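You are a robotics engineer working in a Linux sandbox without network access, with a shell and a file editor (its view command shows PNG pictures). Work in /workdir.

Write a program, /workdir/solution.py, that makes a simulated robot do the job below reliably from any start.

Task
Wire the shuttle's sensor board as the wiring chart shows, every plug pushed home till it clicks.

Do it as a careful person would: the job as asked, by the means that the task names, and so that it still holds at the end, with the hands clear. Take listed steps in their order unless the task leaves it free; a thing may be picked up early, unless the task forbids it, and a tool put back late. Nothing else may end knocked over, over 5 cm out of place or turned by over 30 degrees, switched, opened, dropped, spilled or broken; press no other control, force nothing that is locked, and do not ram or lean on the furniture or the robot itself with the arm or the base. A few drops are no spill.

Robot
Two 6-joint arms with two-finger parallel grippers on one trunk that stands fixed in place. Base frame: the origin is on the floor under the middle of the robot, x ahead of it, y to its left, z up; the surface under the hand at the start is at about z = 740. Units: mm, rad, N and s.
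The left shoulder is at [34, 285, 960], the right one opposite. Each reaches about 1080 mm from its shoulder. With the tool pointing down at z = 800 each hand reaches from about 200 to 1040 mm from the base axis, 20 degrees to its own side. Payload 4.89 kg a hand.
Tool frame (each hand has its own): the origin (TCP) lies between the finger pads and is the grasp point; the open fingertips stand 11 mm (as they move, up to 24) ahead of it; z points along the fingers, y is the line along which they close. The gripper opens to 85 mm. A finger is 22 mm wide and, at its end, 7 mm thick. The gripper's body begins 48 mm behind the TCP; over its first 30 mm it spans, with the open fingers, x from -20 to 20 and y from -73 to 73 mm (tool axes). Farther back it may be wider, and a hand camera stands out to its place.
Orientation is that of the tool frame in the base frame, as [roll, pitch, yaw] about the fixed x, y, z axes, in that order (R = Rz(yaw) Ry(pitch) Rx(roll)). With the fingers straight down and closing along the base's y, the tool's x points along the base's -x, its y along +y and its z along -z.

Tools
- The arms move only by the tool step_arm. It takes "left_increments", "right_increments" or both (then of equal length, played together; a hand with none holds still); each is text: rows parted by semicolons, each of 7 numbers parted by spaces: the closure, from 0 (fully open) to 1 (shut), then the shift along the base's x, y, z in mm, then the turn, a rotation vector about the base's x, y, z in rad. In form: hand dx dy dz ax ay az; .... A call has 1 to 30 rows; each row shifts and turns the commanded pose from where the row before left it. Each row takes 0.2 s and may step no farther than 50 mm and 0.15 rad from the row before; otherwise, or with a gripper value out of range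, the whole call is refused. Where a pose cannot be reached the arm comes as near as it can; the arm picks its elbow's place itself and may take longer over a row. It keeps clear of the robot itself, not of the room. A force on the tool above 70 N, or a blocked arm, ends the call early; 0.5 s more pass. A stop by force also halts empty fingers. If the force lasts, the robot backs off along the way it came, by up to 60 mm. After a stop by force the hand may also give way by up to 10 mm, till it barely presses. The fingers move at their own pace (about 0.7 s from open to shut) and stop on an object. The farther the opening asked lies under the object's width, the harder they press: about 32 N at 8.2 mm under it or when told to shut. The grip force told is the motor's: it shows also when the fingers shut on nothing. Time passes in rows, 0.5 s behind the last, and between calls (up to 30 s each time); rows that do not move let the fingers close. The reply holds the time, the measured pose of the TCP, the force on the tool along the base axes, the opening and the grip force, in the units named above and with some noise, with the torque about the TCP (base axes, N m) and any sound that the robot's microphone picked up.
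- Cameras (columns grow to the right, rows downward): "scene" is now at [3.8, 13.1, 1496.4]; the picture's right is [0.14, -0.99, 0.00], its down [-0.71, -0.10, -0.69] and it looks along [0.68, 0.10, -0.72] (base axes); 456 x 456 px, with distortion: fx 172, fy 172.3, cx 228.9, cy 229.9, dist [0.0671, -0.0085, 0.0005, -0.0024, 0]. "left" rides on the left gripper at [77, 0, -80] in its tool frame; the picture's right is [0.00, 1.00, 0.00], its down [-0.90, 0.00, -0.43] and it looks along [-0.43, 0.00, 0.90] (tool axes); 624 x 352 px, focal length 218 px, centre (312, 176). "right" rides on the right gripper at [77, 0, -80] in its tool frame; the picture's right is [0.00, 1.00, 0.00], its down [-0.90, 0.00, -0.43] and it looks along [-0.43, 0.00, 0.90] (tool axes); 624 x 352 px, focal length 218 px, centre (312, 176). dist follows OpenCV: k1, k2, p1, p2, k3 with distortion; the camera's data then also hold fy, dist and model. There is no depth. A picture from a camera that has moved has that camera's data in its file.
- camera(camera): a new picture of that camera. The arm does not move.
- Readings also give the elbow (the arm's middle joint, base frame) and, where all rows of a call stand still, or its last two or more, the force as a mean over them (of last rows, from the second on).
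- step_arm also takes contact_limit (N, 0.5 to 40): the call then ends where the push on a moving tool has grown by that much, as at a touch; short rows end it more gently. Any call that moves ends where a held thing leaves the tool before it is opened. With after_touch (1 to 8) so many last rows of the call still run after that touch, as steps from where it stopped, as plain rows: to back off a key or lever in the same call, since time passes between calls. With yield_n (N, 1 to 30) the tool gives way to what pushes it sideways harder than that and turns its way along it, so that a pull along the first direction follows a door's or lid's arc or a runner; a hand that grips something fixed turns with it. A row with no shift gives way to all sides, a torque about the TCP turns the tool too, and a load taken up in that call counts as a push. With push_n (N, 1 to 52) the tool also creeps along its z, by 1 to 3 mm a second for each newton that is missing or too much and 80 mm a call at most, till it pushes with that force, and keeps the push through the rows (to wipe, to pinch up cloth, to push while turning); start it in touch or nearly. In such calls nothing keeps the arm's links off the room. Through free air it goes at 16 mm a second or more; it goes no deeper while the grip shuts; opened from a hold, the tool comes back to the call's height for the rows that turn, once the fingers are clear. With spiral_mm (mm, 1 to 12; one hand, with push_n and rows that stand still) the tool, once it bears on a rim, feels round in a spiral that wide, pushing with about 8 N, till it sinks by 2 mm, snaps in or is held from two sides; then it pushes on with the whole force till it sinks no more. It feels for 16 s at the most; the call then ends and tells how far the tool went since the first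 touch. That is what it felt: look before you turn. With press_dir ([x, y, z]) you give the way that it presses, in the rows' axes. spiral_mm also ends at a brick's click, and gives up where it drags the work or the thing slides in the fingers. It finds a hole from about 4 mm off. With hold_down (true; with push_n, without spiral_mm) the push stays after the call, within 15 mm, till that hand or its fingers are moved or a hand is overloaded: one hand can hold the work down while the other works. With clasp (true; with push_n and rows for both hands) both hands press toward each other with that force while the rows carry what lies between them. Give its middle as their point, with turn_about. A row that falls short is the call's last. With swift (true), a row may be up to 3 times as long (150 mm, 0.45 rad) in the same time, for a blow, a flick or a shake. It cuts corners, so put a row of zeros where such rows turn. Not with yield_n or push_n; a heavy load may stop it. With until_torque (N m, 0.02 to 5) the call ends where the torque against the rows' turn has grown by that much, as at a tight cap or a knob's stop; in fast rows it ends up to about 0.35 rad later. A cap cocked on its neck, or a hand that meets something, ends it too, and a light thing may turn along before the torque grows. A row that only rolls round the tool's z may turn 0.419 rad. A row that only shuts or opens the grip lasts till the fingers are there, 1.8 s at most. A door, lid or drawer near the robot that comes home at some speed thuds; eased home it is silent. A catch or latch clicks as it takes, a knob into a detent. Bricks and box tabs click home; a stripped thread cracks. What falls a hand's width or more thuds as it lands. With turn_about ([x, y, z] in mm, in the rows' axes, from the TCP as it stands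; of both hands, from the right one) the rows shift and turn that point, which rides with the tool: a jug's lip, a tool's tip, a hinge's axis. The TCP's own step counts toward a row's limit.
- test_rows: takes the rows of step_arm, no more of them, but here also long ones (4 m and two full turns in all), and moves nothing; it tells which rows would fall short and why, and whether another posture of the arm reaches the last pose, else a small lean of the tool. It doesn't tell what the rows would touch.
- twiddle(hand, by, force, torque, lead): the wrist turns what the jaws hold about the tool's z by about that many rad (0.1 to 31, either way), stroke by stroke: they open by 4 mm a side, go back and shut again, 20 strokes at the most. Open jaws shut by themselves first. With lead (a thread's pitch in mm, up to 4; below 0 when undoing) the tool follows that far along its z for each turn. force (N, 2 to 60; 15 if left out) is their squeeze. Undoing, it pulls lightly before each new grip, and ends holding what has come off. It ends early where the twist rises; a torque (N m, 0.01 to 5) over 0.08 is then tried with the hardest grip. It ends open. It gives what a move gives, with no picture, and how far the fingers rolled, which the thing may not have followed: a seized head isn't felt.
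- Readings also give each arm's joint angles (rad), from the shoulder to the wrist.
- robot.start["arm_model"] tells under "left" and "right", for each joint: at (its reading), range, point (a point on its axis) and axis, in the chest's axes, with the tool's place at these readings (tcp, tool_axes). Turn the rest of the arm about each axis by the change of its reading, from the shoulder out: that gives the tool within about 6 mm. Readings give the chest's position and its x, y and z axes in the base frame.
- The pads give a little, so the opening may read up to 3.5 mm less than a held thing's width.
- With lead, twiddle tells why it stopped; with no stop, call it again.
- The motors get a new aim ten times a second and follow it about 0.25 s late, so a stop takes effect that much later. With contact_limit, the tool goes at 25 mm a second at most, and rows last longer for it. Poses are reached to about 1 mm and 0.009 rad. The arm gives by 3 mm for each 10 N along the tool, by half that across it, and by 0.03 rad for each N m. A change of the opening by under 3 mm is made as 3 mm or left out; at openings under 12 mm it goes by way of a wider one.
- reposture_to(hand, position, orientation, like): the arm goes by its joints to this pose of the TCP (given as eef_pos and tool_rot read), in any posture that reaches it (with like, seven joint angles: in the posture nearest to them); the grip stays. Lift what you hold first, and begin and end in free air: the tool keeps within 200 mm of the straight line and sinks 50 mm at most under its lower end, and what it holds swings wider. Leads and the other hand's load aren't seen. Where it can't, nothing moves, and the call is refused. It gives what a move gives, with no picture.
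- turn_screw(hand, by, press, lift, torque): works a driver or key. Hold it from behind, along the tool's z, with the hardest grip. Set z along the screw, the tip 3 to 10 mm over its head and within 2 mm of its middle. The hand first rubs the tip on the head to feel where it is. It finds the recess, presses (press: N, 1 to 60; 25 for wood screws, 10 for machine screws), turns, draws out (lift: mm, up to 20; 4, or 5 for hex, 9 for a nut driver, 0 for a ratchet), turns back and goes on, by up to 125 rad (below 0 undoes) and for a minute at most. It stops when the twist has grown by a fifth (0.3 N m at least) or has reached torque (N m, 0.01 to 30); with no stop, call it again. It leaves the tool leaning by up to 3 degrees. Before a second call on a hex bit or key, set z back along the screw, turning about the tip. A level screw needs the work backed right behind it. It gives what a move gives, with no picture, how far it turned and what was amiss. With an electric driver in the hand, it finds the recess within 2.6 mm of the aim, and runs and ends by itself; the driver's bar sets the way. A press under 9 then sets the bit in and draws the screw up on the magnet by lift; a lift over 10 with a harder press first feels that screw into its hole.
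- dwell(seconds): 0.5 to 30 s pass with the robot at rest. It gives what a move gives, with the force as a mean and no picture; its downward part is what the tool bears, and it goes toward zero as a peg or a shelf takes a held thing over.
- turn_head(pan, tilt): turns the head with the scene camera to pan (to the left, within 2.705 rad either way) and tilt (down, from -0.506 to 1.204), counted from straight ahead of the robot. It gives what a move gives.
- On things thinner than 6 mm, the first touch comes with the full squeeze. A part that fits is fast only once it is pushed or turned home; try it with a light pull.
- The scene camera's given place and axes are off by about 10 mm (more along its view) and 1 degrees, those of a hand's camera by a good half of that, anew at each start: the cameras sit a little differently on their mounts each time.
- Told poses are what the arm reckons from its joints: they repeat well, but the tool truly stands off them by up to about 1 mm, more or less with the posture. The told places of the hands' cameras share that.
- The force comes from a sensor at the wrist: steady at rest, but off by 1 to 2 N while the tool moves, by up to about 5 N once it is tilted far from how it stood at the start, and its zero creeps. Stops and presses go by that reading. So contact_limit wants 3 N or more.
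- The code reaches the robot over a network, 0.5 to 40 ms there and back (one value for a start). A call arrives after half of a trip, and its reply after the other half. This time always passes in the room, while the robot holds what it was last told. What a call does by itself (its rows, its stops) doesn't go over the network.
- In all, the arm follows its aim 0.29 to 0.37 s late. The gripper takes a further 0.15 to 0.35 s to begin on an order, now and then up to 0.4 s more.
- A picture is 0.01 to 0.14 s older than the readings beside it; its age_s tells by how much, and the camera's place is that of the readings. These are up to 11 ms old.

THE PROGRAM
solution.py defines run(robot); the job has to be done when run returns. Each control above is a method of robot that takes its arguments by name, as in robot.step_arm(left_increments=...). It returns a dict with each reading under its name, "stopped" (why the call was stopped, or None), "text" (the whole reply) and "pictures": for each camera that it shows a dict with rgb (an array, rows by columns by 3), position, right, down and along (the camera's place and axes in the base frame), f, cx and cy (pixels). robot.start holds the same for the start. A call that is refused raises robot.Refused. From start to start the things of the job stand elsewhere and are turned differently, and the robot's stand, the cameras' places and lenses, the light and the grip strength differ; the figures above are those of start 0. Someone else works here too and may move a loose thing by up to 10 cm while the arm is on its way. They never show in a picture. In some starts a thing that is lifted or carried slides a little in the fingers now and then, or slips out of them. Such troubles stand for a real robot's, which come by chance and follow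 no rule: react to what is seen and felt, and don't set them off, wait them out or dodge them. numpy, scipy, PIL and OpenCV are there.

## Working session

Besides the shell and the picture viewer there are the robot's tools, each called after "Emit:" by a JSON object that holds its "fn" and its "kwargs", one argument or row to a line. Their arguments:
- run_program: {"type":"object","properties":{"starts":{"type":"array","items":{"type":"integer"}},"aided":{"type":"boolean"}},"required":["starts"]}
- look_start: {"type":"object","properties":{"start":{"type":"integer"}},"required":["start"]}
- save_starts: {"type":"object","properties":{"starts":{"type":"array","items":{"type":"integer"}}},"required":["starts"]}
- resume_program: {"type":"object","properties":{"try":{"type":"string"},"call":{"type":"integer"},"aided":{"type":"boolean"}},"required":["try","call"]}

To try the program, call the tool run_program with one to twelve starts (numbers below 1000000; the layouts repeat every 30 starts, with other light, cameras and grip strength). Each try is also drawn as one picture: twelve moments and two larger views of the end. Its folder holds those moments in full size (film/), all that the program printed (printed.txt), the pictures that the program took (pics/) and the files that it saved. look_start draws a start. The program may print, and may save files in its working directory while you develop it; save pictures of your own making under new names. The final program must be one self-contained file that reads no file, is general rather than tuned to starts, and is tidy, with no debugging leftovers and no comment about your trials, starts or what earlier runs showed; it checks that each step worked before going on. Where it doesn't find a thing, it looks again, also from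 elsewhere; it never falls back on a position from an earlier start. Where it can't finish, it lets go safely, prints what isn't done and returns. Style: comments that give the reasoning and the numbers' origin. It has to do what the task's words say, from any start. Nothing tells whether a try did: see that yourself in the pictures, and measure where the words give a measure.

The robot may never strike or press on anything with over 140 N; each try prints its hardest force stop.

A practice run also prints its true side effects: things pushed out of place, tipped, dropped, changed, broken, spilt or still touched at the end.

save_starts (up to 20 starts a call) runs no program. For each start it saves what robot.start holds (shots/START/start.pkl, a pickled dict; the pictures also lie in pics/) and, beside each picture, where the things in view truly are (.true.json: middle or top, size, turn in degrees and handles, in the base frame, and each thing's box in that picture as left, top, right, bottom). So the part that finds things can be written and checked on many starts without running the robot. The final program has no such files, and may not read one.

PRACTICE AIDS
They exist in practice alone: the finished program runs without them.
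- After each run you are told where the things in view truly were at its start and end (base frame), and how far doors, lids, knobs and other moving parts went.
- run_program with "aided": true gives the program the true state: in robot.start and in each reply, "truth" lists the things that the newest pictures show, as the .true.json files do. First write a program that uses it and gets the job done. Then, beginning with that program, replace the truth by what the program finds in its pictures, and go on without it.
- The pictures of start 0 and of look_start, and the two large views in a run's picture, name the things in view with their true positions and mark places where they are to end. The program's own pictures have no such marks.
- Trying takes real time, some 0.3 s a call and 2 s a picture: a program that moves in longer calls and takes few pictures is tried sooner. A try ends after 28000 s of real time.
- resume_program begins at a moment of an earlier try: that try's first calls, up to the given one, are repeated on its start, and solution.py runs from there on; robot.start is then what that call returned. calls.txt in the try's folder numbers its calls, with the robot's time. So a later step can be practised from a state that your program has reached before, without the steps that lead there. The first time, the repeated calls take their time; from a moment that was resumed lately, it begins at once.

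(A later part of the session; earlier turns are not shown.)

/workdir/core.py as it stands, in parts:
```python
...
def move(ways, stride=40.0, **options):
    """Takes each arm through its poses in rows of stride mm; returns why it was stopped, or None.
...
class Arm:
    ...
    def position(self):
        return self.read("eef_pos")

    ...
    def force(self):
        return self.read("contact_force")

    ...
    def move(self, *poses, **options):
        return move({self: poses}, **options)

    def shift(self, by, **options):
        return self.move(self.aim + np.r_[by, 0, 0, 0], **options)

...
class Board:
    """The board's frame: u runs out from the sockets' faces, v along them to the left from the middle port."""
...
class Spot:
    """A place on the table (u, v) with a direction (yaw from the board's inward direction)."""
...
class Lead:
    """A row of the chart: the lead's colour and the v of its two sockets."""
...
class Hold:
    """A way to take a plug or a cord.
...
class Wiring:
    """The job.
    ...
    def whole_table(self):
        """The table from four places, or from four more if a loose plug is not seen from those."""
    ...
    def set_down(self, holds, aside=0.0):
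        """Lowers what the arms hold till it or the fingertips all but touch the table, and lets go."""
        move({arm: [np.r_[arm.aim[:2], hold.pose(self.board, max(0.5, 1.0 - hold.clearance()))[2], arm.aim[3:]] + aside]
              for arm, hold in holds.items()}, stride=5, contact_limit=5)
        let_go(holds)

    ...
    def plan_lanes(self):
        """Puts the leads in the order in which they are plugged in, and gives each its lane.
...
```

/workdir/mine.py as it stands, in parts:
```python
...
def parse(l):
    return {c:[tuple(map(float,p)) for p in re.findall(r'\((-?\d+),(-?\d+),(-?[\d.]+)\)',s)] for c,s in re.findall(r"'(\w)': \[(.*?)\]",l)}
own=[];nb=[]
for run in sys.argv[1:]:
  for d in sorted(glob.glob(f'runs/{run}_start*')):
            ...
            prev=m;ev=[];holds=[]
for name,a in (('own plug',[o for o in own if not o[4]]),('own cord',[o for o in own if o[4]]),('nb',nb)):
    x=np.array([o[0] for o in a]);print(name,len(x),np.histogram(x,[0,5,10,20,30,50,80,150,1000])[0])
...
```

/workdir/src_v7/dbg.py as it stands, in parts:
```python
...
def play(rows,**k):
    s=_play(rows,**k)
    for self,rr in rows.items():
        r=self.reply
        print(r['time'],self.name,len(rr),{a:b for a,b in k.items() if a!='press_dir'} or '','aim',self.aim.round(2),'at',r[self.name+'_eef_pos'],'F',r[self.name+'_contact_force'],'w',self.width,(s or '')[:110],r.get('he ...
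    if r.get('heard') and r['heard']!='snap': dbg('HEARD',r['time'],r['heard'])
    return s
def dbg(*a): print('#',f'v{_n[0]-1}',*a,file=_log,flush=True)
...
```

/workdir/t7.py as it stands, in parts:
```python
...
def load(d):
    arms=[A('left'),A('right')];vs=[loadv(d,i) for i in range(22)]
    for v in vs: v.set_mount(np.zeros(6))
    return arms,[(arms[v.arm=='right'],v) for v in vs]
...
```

View /workdir/view/a.png

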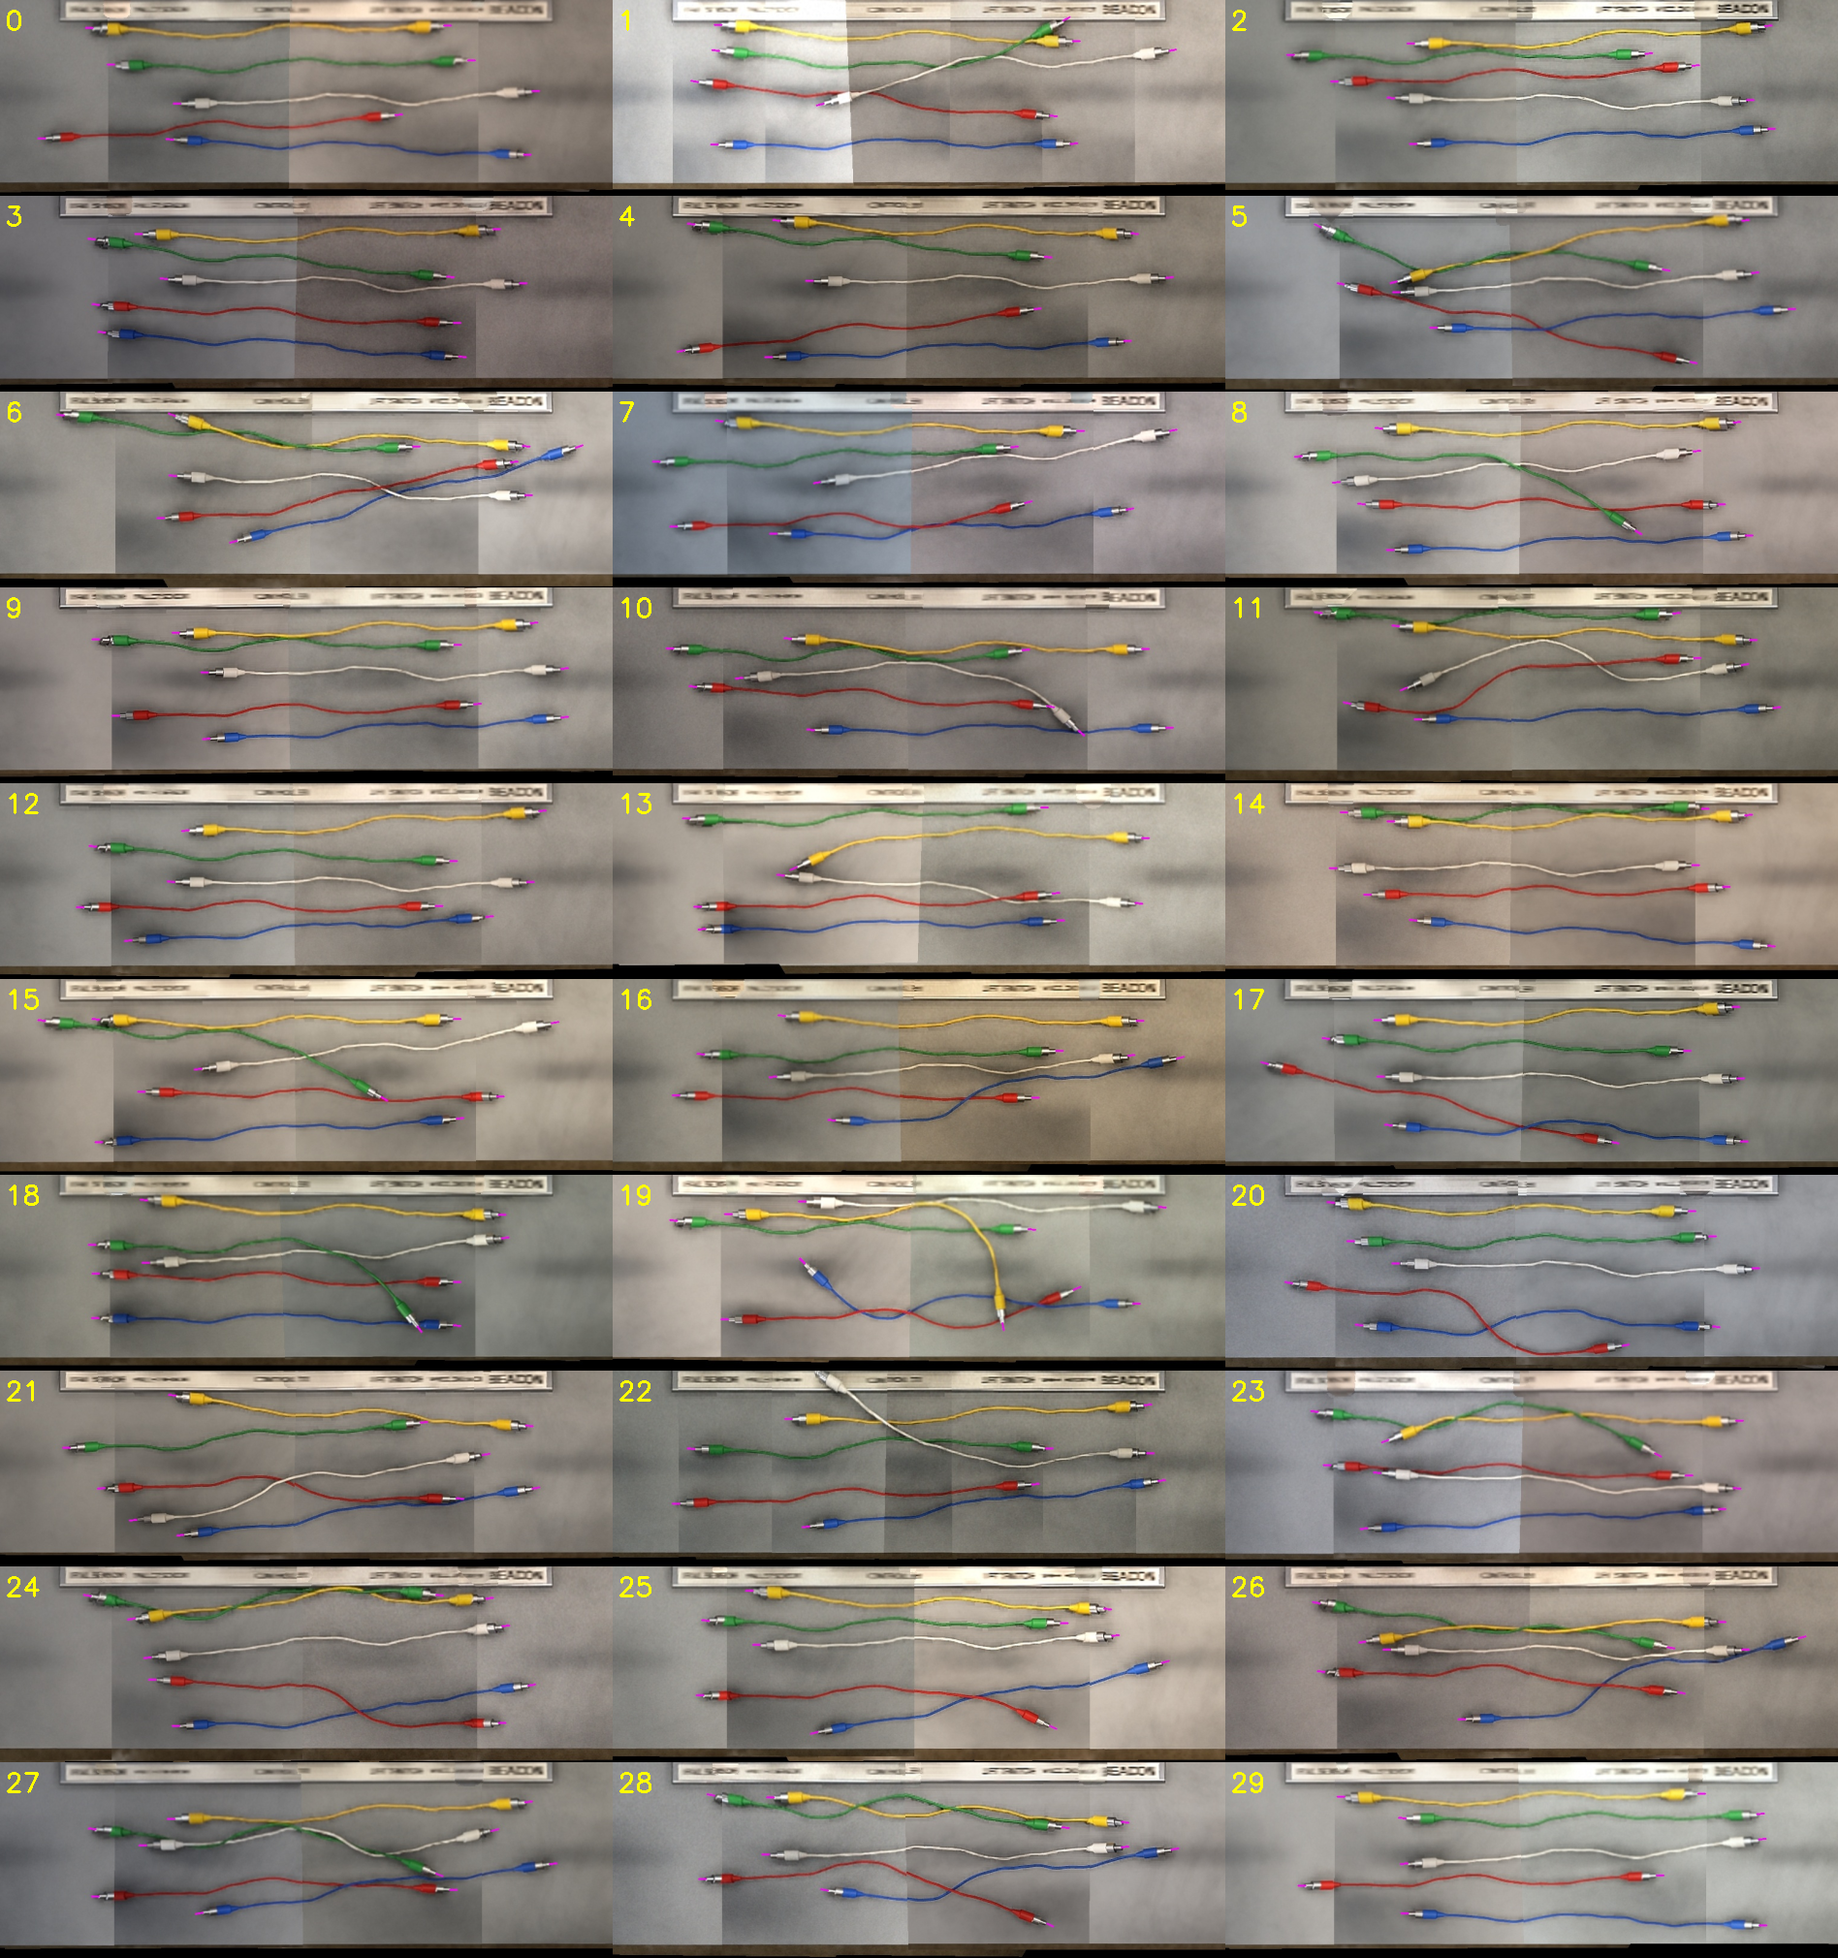

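```bash
cd /workdir && cat > mine2.py <<'E'
import sys,glob,re,numpy as np,collections
from mine import parse
rows=[]
for run in sys.argv[1:]:
  for d in sorted(glob.glob(f'runs/{run}_start*')):
    try: L=[l for l in open(d+'/log.txt') if l.startswith('#')]
    except: continue
    if len(L)>3000: continue
    prev=None;ev=[];col=None;holds=[];hist=collections.defaultdict(str);cols=[]
    for l in L:
        if ' connect ' in l or ' both ' in l: break
        if ' take ' in l: col=l.split()[3][0];holds.append(l.split('->')[1].strip());cols.append(col)
        if ' carried ' in l: ev.append(l)
        if 'GRIP' in l: ev.append('G')
        if 'pull apart' in l or 'lift off' in l: ev.append('P')
        if 'loosen' in l: ev.append('L')
        if ' map ' in l:
            m=parse(l);k=int(l.split()[3])
            car=[e for e in ev if len(e)>1]
            if prev and car:
                g=[tuple(map(float,p)) for p in re.findall(r'\((-?\d+),(-?\d+),(-?[\d.]+)\)',car[-1])]
                cord=any('cord' in h for h in holds[-len(g):])
                tag='P' if 'P' in ev else ('l' if cord else 'L') if 'L' in ev else 'c' if cord else '.'
                if tag=='.':
                    dis=max(abs(m[col][i][0]-g[i][0]) for i in range(2)) if len(m[col])==2 else 999
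                    rows.append((dis,d[5:],k,col,hist[col]))
                for c in set(cols): hist[c]+=tag
            prev=m;ev=[];holds=[];cols=[]
for name,f in (('first',lambda h:h==''),('only clean',lambda h:h and set(h)=={'.'}),('cord before',lambda h:'c' in h or 'l' in h),('L/P only',lambda h:set(h)-{'.'} and not('c' in h or 'l' in h))):
    x=[r[0] for r in rows if f(r[4])];print(name,len(x),np.histogram(x,[0,5,10,20,30,50,80,150,1000])[0])
for r in sorted(rows,reverse=True)[:18]: print(r)
E
sed -i 's/^for run in sys.argv\[1:\]:/for run in sys.argv[1:]*(__name__=="__main__"):/; s/^for name,a in (/for name,a in (__name__=="__main__")*(/' mine.py; python mine2.py 015 020 024 026 027
```

```text
first 240 [201  35   1   1   1   1   0   0]
only clean 131 [106  20   0   0   2   3   0   0]
cord before 20 [12  3  0  1  1  0  0  3]
L/P only 56 [47  4  0  2  0  1  0  2]
(999, '027_start51', 12, 'y', '...Lc')
(999, '027_start46', 4, 'r', 'c')
(999, '026_start35', 11, 'g', 'P')
(999, '015_start22', 8, 'g', 'c')
(160.0, '024_start36', 12, 'w', '.L')
(69.0, '020_start322', 20, 'g', '.')
(68.0, '020_start322', 21, 'g', '..')
(53.0, '026_start42', 1, 'r', '')
(50.0, '027_start56', 4, 'g', 'P')
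(50.0, '024_start41', 6, 'r', '.')
(43.0, '027_start43', 2, 'r', '')
(41.0, '020_start322', 22, 'g', '...')
(41.0, '020_start322', 11, 'w', 'c.')
(37.0, '027_start51', 8, 'y', '..')
(27.0, '020_start322', 6, 'g', '')
(26.0, '020_start322', 7, 'w', 'c')
(25.0, '024_start38', 4, 'r', 'P')
(21.0, '015_start24', 3, 'y', 'P')
```

```bash
cd /workdir
python - <<'E'
import cv2,numpy as np
def m(d,k,l): 
    im=cv2.imread(f'runs/{d}/m{k:02d}.jpg')[40:380];im=im[:,30:830] if l else im[:,650:1450]
    im=cv2.resize(im,None,fx=.78,fy=.78,interpolation=cv2.INTER_AREA);cv2.putText(im,f'{d[-2:]} m{k}',(5,25),0,.7,(0,255,255),2);return im
rows=[[m('027_start46',k,0) for k in ks] for ks in ((2,3,4),(5,7,8),(9,10,12))]+[[m('026_start35',k,0) for k in (10,11,12)]]+[[m('024_start36',k,0) for k in (11,12,13)]]
cv2.imwrite('view/a.png',np.vstack([np.hstack(r) for r in rows]))
E
grep -E '^#' runs/026_start35/log.txt | grep -E 'pull|carried|loosen|take green' | cut -c1-130 | head -24
```

```text
# v28 carried [(195,-158,1.57), (195,-673,-1.57)]  None [15.7, 15.7]
# v32 pull apart ['green', 'yellow']
# v33 take green plug(66,277,1.17)/d5.2r0.10 -> plug(64,280,1.16)/d5.2r0.10
# v38 loosen yellow (42,-354,-1.53)
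# v42 pull apart ['green', 'yellow']
# v43 take green plug(60,276,1.16)/d4.3r0.15 -> plug(58,280,1.16)/d3.4r0.20
# v44 carried [(82,590,1.57), (82,-669,-1.57)]  None [15.1, 15.7]
# v50 carried [(141,500,1.65), (99,-13,-1.49)]  None [15.7, 15.7]
# v56 carried [(195,-158,1.57), (195,-673,-1.57)]  None [15.9, 15.7]
# v62 carried [(150,-60,1.57), (150,-575,-1.57)]  None [15.7, 15.7]
# v68 carried [(95,-135,1.57), (95,-650,-1.57)]  None [15.7, 15.7]
# v74 carried [(185,575,1.57), (185,60,-1.57)]  None [15.1, 15.1]
# v80 carried [(117,562,1.55), (129,47,-1.59)]  None [15.7, 15.7]
# v85 take green plug(-100,545,0.89)/d1.7r0.30 -> plug(-98,544,0.90)/d1.7r0.30
# v86 take green plug(68,76,-1.44)/d2.5r0.25 -> plug(68,74,-1.46)/d2.5r0.25
# v86 carried [(206,-60,1.57), (206,-575,-1.57)]  stopped in row 2 (left hand): the force on the tool changed by as much as was as
# v95 take green cord(48,267,1.01)/d-7.5r0.30 -> cord(47,267,1.03)/d-7.5r0.30
# v96 take green cord(104,-110,-1.54)/d1.6r0.00 -> cord(103,-110,-1.58)/d1.6r0.00
# v97 take green cord(47,267,1.03)/d-7.5r0.30 -> cord(47,266,1.02)/d-7.5r0.30
# v98 take green cord(103,-110,-1.58)/d1.6r0.00 -> cord(103,-98,-1.58)/d1.6r0.00
# v99 take green cord(47,266,1.02)/d-7.5r0.30 -> cord(54,255,1.00)/d-6.8r0.25
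# v100 take green cord(54,255,1.00)/d-6.8r0.25 -> cord(53,255,1.00)/d-6.8r0.25
# v101 take green cord(53,255,1.00)/d-6.8r0.25 -> cord(64,236,1.16)/d0.6r0.10
# v110 take green cord(70,224,1.22)/d0.6r0.10 -> cord(68,222,1.24)/d0.6r0.10
```

View /workdir/view/a.png

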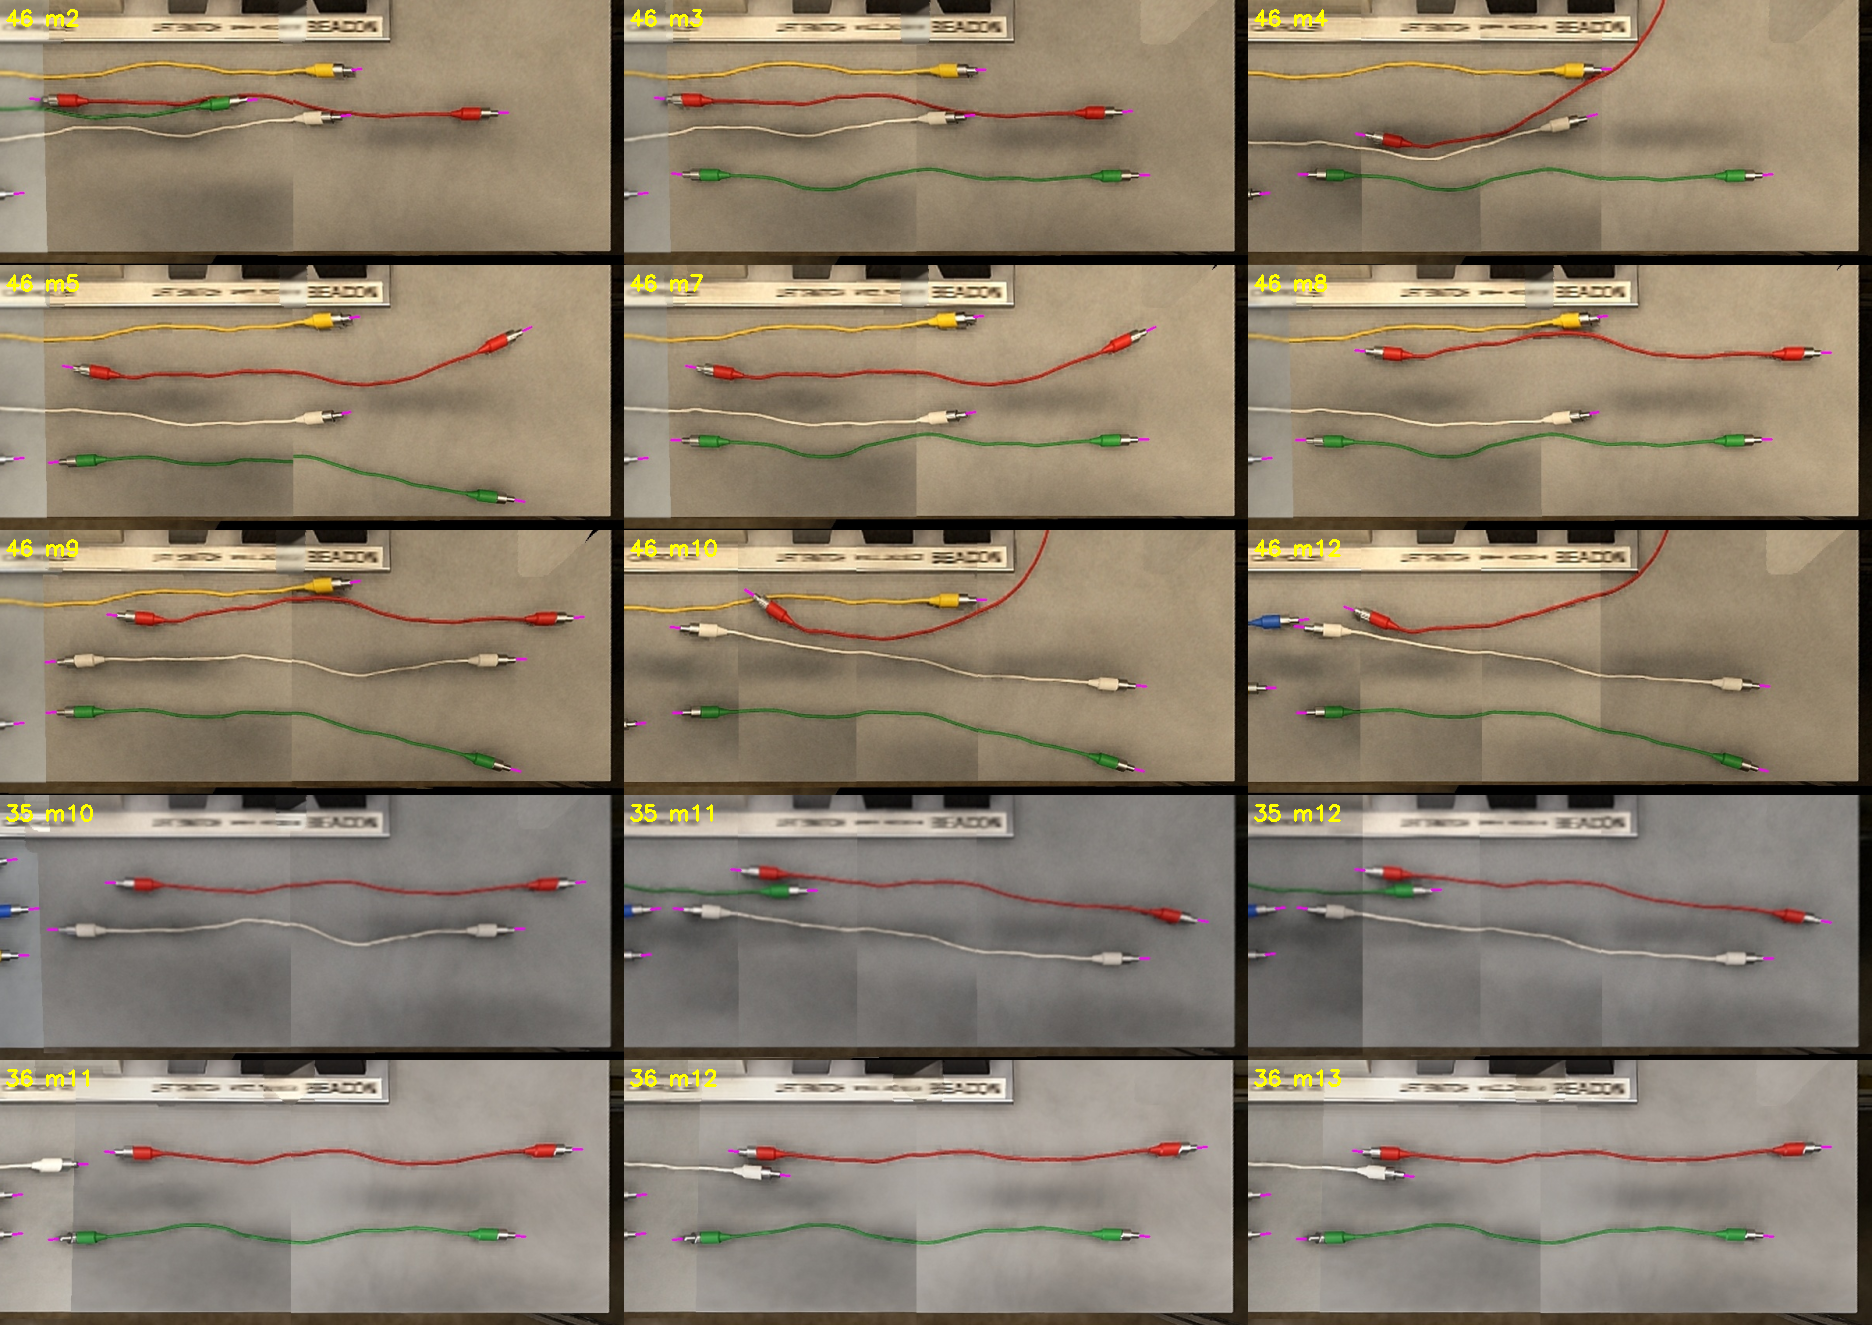

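```bash
cd /workdir
grep -n -B6 -A5 'carried \[(95,-135' runs/027_start46/log.txt | cut -c1-150 | sed -n 14,26p; grep -E ' (3[0-9][0-9]|4[0-9][0-9])\.[0-9] s' runs/027_start46/calls.txt | grep step | tr '\n' ';' | sed 's/ s step_arm//g'; grep -n "class Board" -A22 src/30_board.py; python - <<'E'
import pickle;print(pickle.load(open('/workdir/runs/027_start46/board.pkl','rb')))
E
```

```text
322-463.0 left 6 {'contact_limit': 5} aim [ 773.15 -136.86  765.26    1.41    0.      0.  ] at [772.8, -136.3, 764.9] F [0.6, 1.0, 0.4] w 24.4  
323-463.0 right 6 {'contact_limit': 5} aim [ 810.07 -647.71  765.26   -1.16    0.      0.  ] at [809.8, -647.2, 764.5] F [-0.2, 0.6, -0.6] w 24.4  
324-464.5 left 1  aim [ 773.15 -136.86  765.26    1.41    0.      0.  ] at [772.8, -136.3, 765.0] F [0.7, 0.8, 0.4] w 15.6  
325-464.5 right 1  aim [ 810.07 -647.71  765.26   -1.16    0.      0.  ] at [809.8, -647.2, 764.4] F [-0.2, 0.9, -0.3] w 15.6  
326-470.9 left 15 {'contact_limit': 8} aim [ 790.25 -194.58  844.49    1.57    0.     -0.3 ] at [789.1, -193.9, 844.8] F [1.1, 0.7, -0.2] w 15.6  
327-470.9 right 15 {'contact_limit': 8} aim [ 794.69 -709.59  845.26   -1.57    0.      0.  ] at [794.4, -708.9, 844.5] F [-0.2, 1.4, -1.1] w 15.6  
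328:# v75 carried [(95,-135,1.57), (95,-650,-1.57)]  None [15.6, 15.6]
329-474.9 left 16 {'contact_limit': 5} aim [ 790.25 -194.58  770.1     1.57    0.     -0.3 ] at [790.2, -194.0, 771.0] F [1.9, 0.5, -0.2] w 15.6  
330-474.9 right 16 {'contact_limit': 5} aim [ 794.69 -709.59  765.76   -1.57    0.      0.  ] at [794.6, -709.2, 764.5] F [0.1, 0.7, -0.4] w 15.6  
331-477.9 left 10  aim [ 790.25 -194.58  770.1     1.57    0.     -0.3 ] at [790.1, -194.0, 770.9] F [1.9, 0.6, 0.0] w 24.4  
332-477.9 right 10  aim [ 794.69 -709.59  765.76   -1.57    0.      0.  ] at [794.6, -709.2, 764.5] F [0.0, 1.0, -0.5] w 24.4  
333-479.2 left 3  aim [ 778.29 -194.61  808.27    1.57    0.     -0.3 ] at [777.5, -193.6, 809.2] F [1.0, 1.1, 0.3] w 24.4  
176 303.3;177 304.6;178 308.7;179 309.6;181 310.5;183 313.3;184 314.2;186 315.1;188 318.4;189 319.2;191 320.2;193 322.9;194 323.8;196 324.7;198 331.2;199 335.7;200 336.6;202 338.1;203 339.0;204 340.9;205 342.2;206 346.5;207 348.2;208 351.3;209 352.6;210 356.7;211 357.6;213 358.5;215 361.2;216 362.1;218 363.0;220 370.0;221 370.9;223 372.2;225 374.2;226 375.1;228 376.3;230 377.9;231 378.8;232 379.7;233 381.6;234 382.9;235 390.5;236 394.6;237 397.9;238 399.2;239 403.3;240 404.2;242 405.2;244 407.9;245 408.8;247 409.7;249 416.9;250 417.8;252 419.0;254 420.5;255 421.4;256 422.3;257 424.2;258 425.5;259 430.8;260 434.7;261 437.8;262 439.1;263 443.2;264 444.1;266 445.0;268 447.8;269 448.7;271 449.6;273 456.6;274 457.5;276 458.8;278 460.2;279 461.1;280 463.0;281 464.5;282 470.9;283 474.9;284 477.9;285 479.2;286 483.4;287 484.2;289 485.2;291 488.9;292 490.7;294 492.6;296 499.1;11:class Board:
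12-    """The board's frame: u runs out from the sockets' faces, v along them to the left from the middle port."""
13-
14-    def __init__(self, x, y, z, yaw):
15-        self.origin, self.yaw = np.array([x, y, z]), yaw
16-        self.inward, self.left = heading(yaw), heading(yaw + np.pi / 2)
17-        self.ports = PORT_PITCH * (PORTS // 2 - np.arange(PORTS))   # v of ports 1 to 5
18-        self.sensors = []                                           # v of the sensors' sockets
19-
20-    def point(self, u, v, z):
21-        u, v, z = (np.asarray(a, float)[..., None] for a in (u, v, z))
22-        return self.origin - u * self.inward + v * self.left + (z - self.origin[2]) * UP
23-
24-    def socket(self, v):
25-        return self.origin + v * self.left
26-
27-    def place(self, point):
28-        offset = point - self.origin
29-        return np.array([-offset @ self.inward, offset @ self.left])
30-
31-    def pose(self, u, v, z, yaw=0.0, tilt=0.0):
32-        return np.r_[self.point(u, v, z), self.yaw + yaw, tilt, 0.0]
33-
(array([890.52347874, -59.7100078 , 791.98739976]), np.float64(-0.0012824600953272704), [np.float64(305.1416103272382), np.float64(200.013225381343), np.float64(-190.01481759107205), np.float64(-289.93766461599535), np.float64(-389.88677491505734)])
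```

```bash
cd /workdir && sed -i 's/^def dbg_held.*/def dbg_held(arm,b,v): pass/' src/dbg.py && sed '/^_work=Wiring.work/,$d' src/dbg.py > x_dbg.py && cat >> x_dbg.py <<'E'
def job_at(robot,origin,edges=(303,-733,654)):
    job=Wiring(robot);job.board=Board(*origin,0.0);job.board.sensors=[305.,200.,-190.,-290.,-390.];job.edges=edges
    job.leads=[Lead(*r) for r in (('yellow',80,200.),('green',40,-190.),('blue',0,305.),('red',-40,-390.),('white',-80,-290.))]
    job.plan_lanes();return job
E
cat > x_stretch.py <<'E'

def run(robot):
    job=job_at(robot,(890.5,-59.7,792));L,R=job.arms
    L.opening=R.opening=0.
    play({L:np.zeros((3,6)),R:np.zeros((3,6))});dbg('F0',L.force,R.force);f0=R.force[1]
    start=R.aim.copy()
    for k in range(14):
        R.shift([0,-2,0]);play({L:np.zeros((3,6)),R:np.zeros((3,6))});dbg(k,L.position[1]-R.position[1],L.force,R.force,L.width,R.width)
        if R.force[1]-f0>7: break
    R.move(start,stride=5)
    holds={L:Hold(Spot(95,-135,1.57),8.,24.,2.2,.3),R:Hold(Spot(95,-650,-1.57),8.,24.,7.)}
    job.set_down(holds)
    job.whole_table()
E
./build.sh x_dbg.py x_stretch.py
```

```text
(no output)
```

Emit:
{"fn": "resume_program", "kwargs": {
  "try": "027_start46",
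  "call": 282,
  "aided": true
}}

```text
start 46: the program ran to its end; ended at 515 s after 35 calls; force stops 0; side effects: none; picture: runs/033_start46/film.png
truly, at the start (base frame, mm): blue lead middle [703.0, -243.0, 744.0]; blue plug middle [655.0, 10.0, 748.0], turned 0.0 degrees; blue plug middle [751.0, -499.0, 748.0], turned -172.0 degrees; yellow lead middle [823.0, -170.0, 743.0]; yellow plug middle [828.0, 93.0, 748.0], turned 177.0 degrees; yellow plug middle [819.0, -433.0, 748.0], turned 2.0 degrees; green lead middle [767.0, -33.0, 743.0]; green plug middle [765.0, 230.0, 748.0], turned 178.0 degrees; green plug middle [769.0, -296.0, 748.0], turned 3.0 degrees; white lead middle [742.0, -156.0, 743.0]; white plug middle [729.0, 107.0, 748.0], turned -179.0 degrees; white plug middle [757.0, -419.0, 748.0], turned 6.0 degrees; red lead middle [697.0, 6.0, 743.0]; red plug middle [697.0, 270.0, 748.0], turned 177.0 degrees; red plug middle [693.0, -257.0, 748.0], turned 2.0 degrees
truly, at the end (base frame, mm): blue lead middle [659.0, 266.0, 743.0]; blue plug middle [658.0, 528.0, 748.0], turned -3.0 degrees; blue plug middle [661.0, 3.0, 748.0], turned -178.0 degrees; yellow lead middle [828.0, -168.0, 743.0]; yellow plug middle [829.0, 95.0, 748.0], turned 108.0 degrees; yellow plug middle [839.0, -431.0, 748.0], turned 89.0 degrees; green lead middle [680.0, -376.0, 743.0]; green plug middle [685.0, -115.0, 748.0], turned 176.0 degrees; green plug middle [685.0, -638.0, 748.0], turned 4.0 degrees; white lead middle [720.0, -156.0, 743.0]; white plug middle [737.0, 108.0, 748.0], turned 177.0 degrees; white plug middle [714.0, -420.0, 748.0], turned -175.0 degrees; red lead middle [805.0, -452.0, 744.0]; red plug middle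 [799.0, -190.0, 748.0], turned -4.0 degrees; red plug middle [795.0, -713.0, 748.0], turned 179.0 degrees
```

```bash
cd /workdir && d=$(ls -d runs/*_start46 | tail -1); grep '^#' $d/log.txt | cut -c1-120; python - <<E
import cv2,numpy as np
cv2.imwrite('view/a.png',np.hstack([cv2.imread(f)[40:380,650:1450] for f in ('runs/027_start46/m08.jpg','$d/m00.jpg')]))
E
```

```text
# v-1 lanes {'yellow': [(185,575,1.57), (185,60,-1.57)], 'blue': [(95,535,1.57), (95,20,-1.57)], 'green': [(205,-60,1.57
# v-1 F0 [ 1.   0.6 -0.3] [-0.3  1.2 -1.1]
# v-1 0 516.9 [ 1.1  0.5 -0.2] [-0.1  1.  -1.1] 15.6 15.6
# v-1 1 518.9 [ 1.1  0.7 -0.3] [-0.1  1.5 -1.3] 15.6 15.6
# v-1 2 520.9 [1.  0.3 0. ] [-0.1  1.5 -1.3] 15.6 15.6
# v-1 3 522.7 [ 1.1  0.1 -0.2] [ 0.   1.8 -1.2] 15.6 15.6
# v-1 4 524.4 [ 1.  -0.8 -0.4] [ 0.1  2.5 -1. ] 15.6 15.6
# v-1 5 525.9 [ 1.1 -2.1 -0.2] [-0.4  4.1 -1.1] 15.6 15.6
# v-1 6 527.2 [ 1.1 -3.2 -0.4] [-0.1  5.  -1.1] 15.6 15.6
# v-1 7 528.4 [ 1.1 -4.5 -0.2] [-0.2  6.1 -1.2] 15.6 15.6
# v-1 8 528.8 [ 1.1 -5.5 -0.3] [-0.2  7.3 -1.3] 15.6 15.6
# v-1 9 529.9 [ 1.1 -6.5 -0.1] [-0.2  8.6 -1.3] 15.6 15.6
# v3 map 0 {'r': [(94,-135,1.51), (98,-652,-1.54)], 'y': [(59,148,1.52), (55,-362,-1.47)], 'g': [(210,-58,1.53), (209,-5
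```

View /workdir/view/a.png

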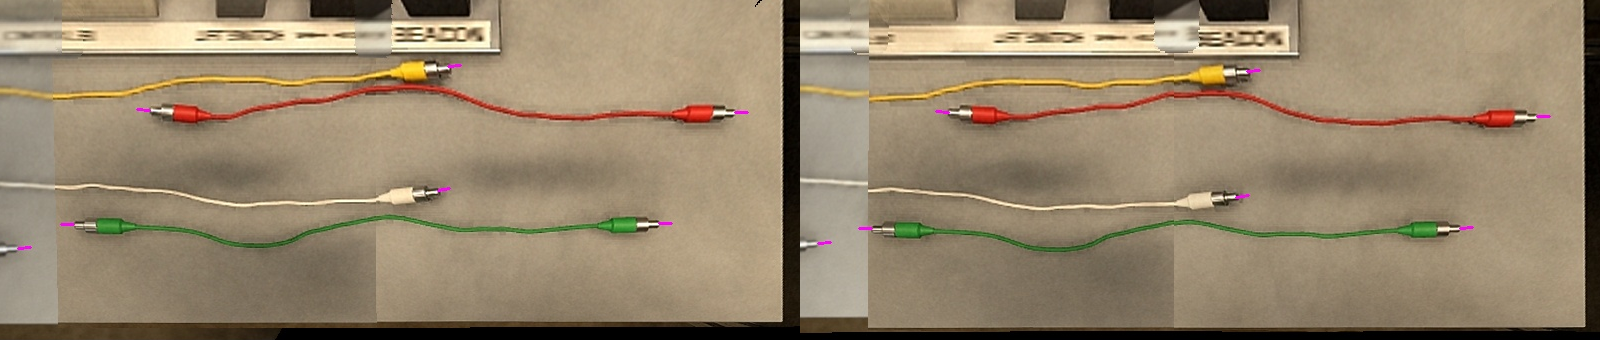

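```bash
cd /workdir
for s in 43 50 55 74; do grep -B5 -A3 'LOST fell' runs/027_start$s/log.txt | cut -c1-170 | grep -v "contact_limit" | tail -5; done; grep -B9 -A2 'touched fell' runs/027_start47/log.txt | cut -c1-170; grep -h ' both ' runs/027_*/log.txt | awk '{print $4,$5}' | sort | uniq -c
```

```text
1027.8 right 1  aim [ 796.59 -607.86  767.06   -1.51    0.2     0.  ] at [795.8, -607.3, 767.3] F [0.8, -0.1, -0.3] w 15.5  
1029.3 left 26  aim [848.13   0.31 811.24  -0.     0.2    0.  ] at [790.7, -97.8, 810.7] F [-0.9, -1.1, -0.7] w 15.5  
1029.3 right 26  aim [ 795.51 -415.77  771.06   -1.57    0.2     0.  ] at [796.1, -599.4, 770.3] F [0.8, -0.5, -0.9] w 15.5  
# v130 LOST fell short [15.5, 15.5]
1034.8 left 10  aim [790.7  -97.8  767.56   1.5    0.2   -0.  ] at [790.9, -97.9, 768.0] F [-0.8, -0.7, 0.1] w 23.7  
854.6 right 1  aim [ 791.44 -606.94  767.06   -1.55    0.2     0.  ] at [792.4, -607.1, 766.6] F [0.4, -1.0, 1.0] w 15.7  
855.5 left 27  aim [847.87  -0.73 811.23  -0.     0.2    0.  ] at [794.2, -97.5, 767.2] F [0.4, 1.4, 1.6] w 15.7  
855.5 right 27  aim [ 794.37 -416.7   771.06   -1.57    0.2     0.  ] at [792.4, -605.6, 767.2] F [0.4, -1.0, 0.4] w 15.7  
# v102 LOST fell short [15.7, 15.7]
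859.5 left 10  aim [794.2  -97.5  767.56   1.55   0.2   -0.01] at [794.2, -97.1, 767.2] F [0.6, 1.4, 1.5] w 24.8  
1367.4 right 1  aim [ 799.98 -609.23  767.06   -1.59    0.2     0.  ] at [800.4, -609.5, 766.8] F [-0.1, 0.3, -0.1] w 15.6  
1369.0 left 26  aim [846.89  -0.4  810.75   0.     0.2    0.  ] at [789.6, -95.0, 832.5] F [-0.2, -0.4, -2.0] w 15.6  
1369.0 right 26  aim [ 795.49 -416.63  771.06   -1.57    0.2     0.  ] at [800.5, -599.4, 770.7] F [-0.1, 0.1, -0.9] w 15.6  
# v191 LOST fell short [15.6, 15.6]
1375.2 left 10  aim [789.6  -95.   767.56   1.47   0.2   -0.  ] at [790.1, -95.3, 767.8] F [-0.2, -0.5, -0.6] w 23.6  
740.4 right 1  aim [ 796.53 -607.46  767.06   -1.53    0.2     0.  ] at [796.7, -607.2, 767.3] F [-1.4, -0.1, 0.7] w 15.9  
741.8 left 26  aim [848.14   0.07 811.    -0.     0.2    0.  ] at [798.0, -94.3, 811.1] F [0.4, 0.6, -0.9] w 15.9  
741.8 right 26  aim [ 795.07 -415.95  771.06   -1.57    0.2     0.  ] at [796.5, -598.8, 770.4] F [-0.9, -0.4, -0.1] w 15.9  
# v98 LOST fell short [15.9, 15.9]
747.4 left 10  aim [798.   -94.3  767.56   1.43   0.19  -0.  ] at [797.8, -93.6, 768.0] F [0.7, 0.5, 0.2] w 23.6  
576.7 right 2  aim [726.48  95.74 916.2   -1.29   0.26   0.01] at [726.5, 96.2, 915.7] F [1.0, -0.2, 0.3] w 23.5  
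577.6 left 1  aim [725.72 595.31 912.5    1.36   0.17  -0.  ] at [726.2, 595.5, 912.9] F [0.3, -0.8, -0.1] w 24.5  
# v95 take blue plug(100,535,1.53)/d4.8r0.00 -> plug(100,538,1.53)/d4.8r0.00
578.9 right 1  aim [726.48  95.74 916.2   -1.29   0.26   0.01] at [726.5, 96.2, 916.2] F [0.9, 0.2, 0.0] w 23.5  
# v96 take blue plug(100,20,-1.52)/d3.7r0.00 -> plug(100,18,-1.52)/d3.7r0.00
580.7 left 4  aim [791.06 620.51 788.62   1.53   0.2    0.  ] at [774.7, 614.2, 819.3] F [0.3, 0.2, 0.4] w 24.5  
580.7 right 4  aim [790.42 121.13 788.61  -1.52   0.3    0.  ] at [766.7, 111.6, 830.8] F [0.8, -0.4, 0.2] w 23.5  
582.2 left 17 {'contact_limit': 5} aim [791.25 624.88 767.06   1.53   0.2    0.  ] at [779.0, 616.4, 807.0] F [0.2, -1.0, 1.0] w 24.5  
582.2 right 17 {'contact_limit': 5} aim [790.73 114.64 767.59  -1.52   0.3    0.  ] at [769.6, 110.5, 819.3] F [0.9, 0.0, 0.3] w 23.5  
# v96 touched fell short [array([-12.248,  -8.476,  39.942]), array([-21.133,  -4.137,  51.705])]
# v96 GRIP FAILED [(24.0, 24.5), (24.0, 23.5)]
584.9 left 10  aim [779.   616.4  807.     1.49   0.2   -0.  ] at [779.0, 616.2, 807.0] F [0.3, -0.5, 1.3] w 24.5  
      3 blue 0
      2 blue 1
      9 blue 2
     12 green 2
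      6 red 0
      1 red 1
      9 red 2
      3 white 0
      2 white 1
      9 white 2
      6 yellow 0
      9 yellow 1
      1 yellow 2
```

```bash
cd /workdir && cat t2.py; cat > t9.py <<'E'
import re,pickle,glob
best=pickle.load(open('first_maps.pkl','rb'))
for k in range(30):
    d=best[k].rsplit('/',1)[0]
    print(k,[re.search(r'covers (\{.*?\})',l).group(1) for l in open(d+'/log.txt') if ' covers ' in l and 'covers {}' not in l][:4])
E
python t9.py | sed "s/'//g; s/\"//g"
```

```text
import sys,time
import dev
from dev import *
import core
core.dbg=lambda *a:print('  ',*a);core.dbg_table=lambda t:None
Spot.__repr__=lambda s:f'({s.u:.0f},{s.v:.0f},{s.yaw:.2f})'
Hold.__repr__=lambda s:f'{"plug" if s.on_plug else "cord"}{s.spot}/d{s.depth:.1f}r{s.lean:.2f}'
class Done(Exception):pass
for st in sys.argv[1:]:
    st,_,mp=st.partition(':');d=rundir(st) if '/' not in st else st;b=loadb(d)
    ns=[int(l.split()[1][1:]) for l in open(d+'/log.txt') if ' map ' in l]
    n=ns[int(mp or 0)];views=[loadv(d,i) for i in range(n-3 if len(ns)<2 or n-([ns[0]-8 if ns[0]>26 else ns[0]-4]+ns)[int(mp or 0)]<8 else n-7,n+1)]
    class R: start=pickle.load(open('shots/0/start.pkl','rb'))
    J=Wiring(R);J.board=b;J.leads=[Lead(c,p,b.sensors[k]) for p,(c,k) in zip(b.ports,[("yellow", 1), ("green", 2), ("blue", 0), ("red", 4), ("white", 3)])]
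    t=time.time();J.edges=Table(b,views).edges();T=Table(b,views,J.edges);J.whole_table=lambda:T
    print(st,J.edges)
    def take(plans,firm=False):
        print('   TAKE',[(a.name,l.colour,h) for a,(l,h) in plans.items()])
        for a,(l,h) in plans.items():
            for i in range(n+1,n+3):
                try: v=loadv(d,i)
                except: continue
                if np.linalg.norm(v.tcp-h.pose(b,back=80)[:3])<25: a.look=lambda v=v:v;J.check_hold(a,l,h)
        return {a:h for a,(l,h) in plans.items()}
    def carry(h,g,l,sway=0): print('   CARRY',list(g.values()),l,sway,[J.lean_needed(x,[a]) for a,x in g.items()]);raise Done
    def sweep(s): print('   SWEEP',s);raise Done
    J.take,J.carry,J.sweep=take,carry,sweep;J.arm_for=lambda *p:J.arms[0]
    try:J.lay_out()
    except Done:pass
0 []
1 [{gy: 1.2, gw: 4.3, wg: 2.8, wr: 2.9}]
2 []
3 []
4 []
5 [{yg: 18.2, br: 1.5, gy: 2.3}, {yg: 18.7, gy: 3.0}, {yg: 19.2, gy: 2.9}, {yg: 20.0, gy: 8.4}]
6 [{yg: 6.8, gy: 5.4, wb: 2.4, rw: 2.8}, {yg: 6.7, gy: 3.0, wb: 3.8}, {yg: 6.5, gy: 3.0}, {gw: 1.8}]
7 [{rb: 7.3}]
8 [{gw: 3.2, gr: 1.3}, {gw: 3.7}]
9 []
10 [{wb: 5.9, wr: 2.6}, {wb: 2.8, wr: 4.1}]
11 [{yg: 4.4, rw: 2.4}, {rw: 2.1}]
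12 [{rg: 3.3}]
13 [{rw: 3.0}, {rw: 2.9}]
14 []
15 [{gw: 1.2}]
16 [{br: 1.8}]
17 [{br: 2.0}]
18 [{gw: 4.6, gr: 1.2}, {gw: 2.9, gr: 2.2}, {gw: 2.9, gr: 2.2}]
19 [{yb: 6.4, yg: 2.2, yw: 6.7, br: 1.6, rb: 4.2}, {yg: 2.4, br: 1.8}, {br: 2.0}]
20 [{rb: 1.7}]
21 [{wr: 1.9}, {yr: 3.5}, {yr: 3.8}]
22 [{wy: 2.8, wg: 3.7}, {wy: 3.3, wg: 4.0}]
23 [{yg: 12.0, gy: 1.1}, {yg: 11.6, gy: 1.1}]
24 [{yg: 24.2, gy: 4.8, rb: 2.1}, {yg: 24.9, gy: 5.1}, {yg: 25.2, gy: 3.4}]
25 [{rb: 3.7}, {gb: 2.3}, {gb: 2.6}, {gb: 2.0}]
26 [{yg: 10.8, rb: 1.7}, {yg: 11.8}, {yg: 4.0, yr: 9.6, gy: 2.0, gw: 2.4, gr: 1.3}, {gw: 3.4}]
27 [{br: 3.0, gw: 7.0, wg: 10.7}, {gw: 28.6, wg: 10.0}, {yg: 11.5}, {yg: 3.4}]
28 [{gy: 2.9, rb: 1.6}, {gy: 2.7}]
29 []
```

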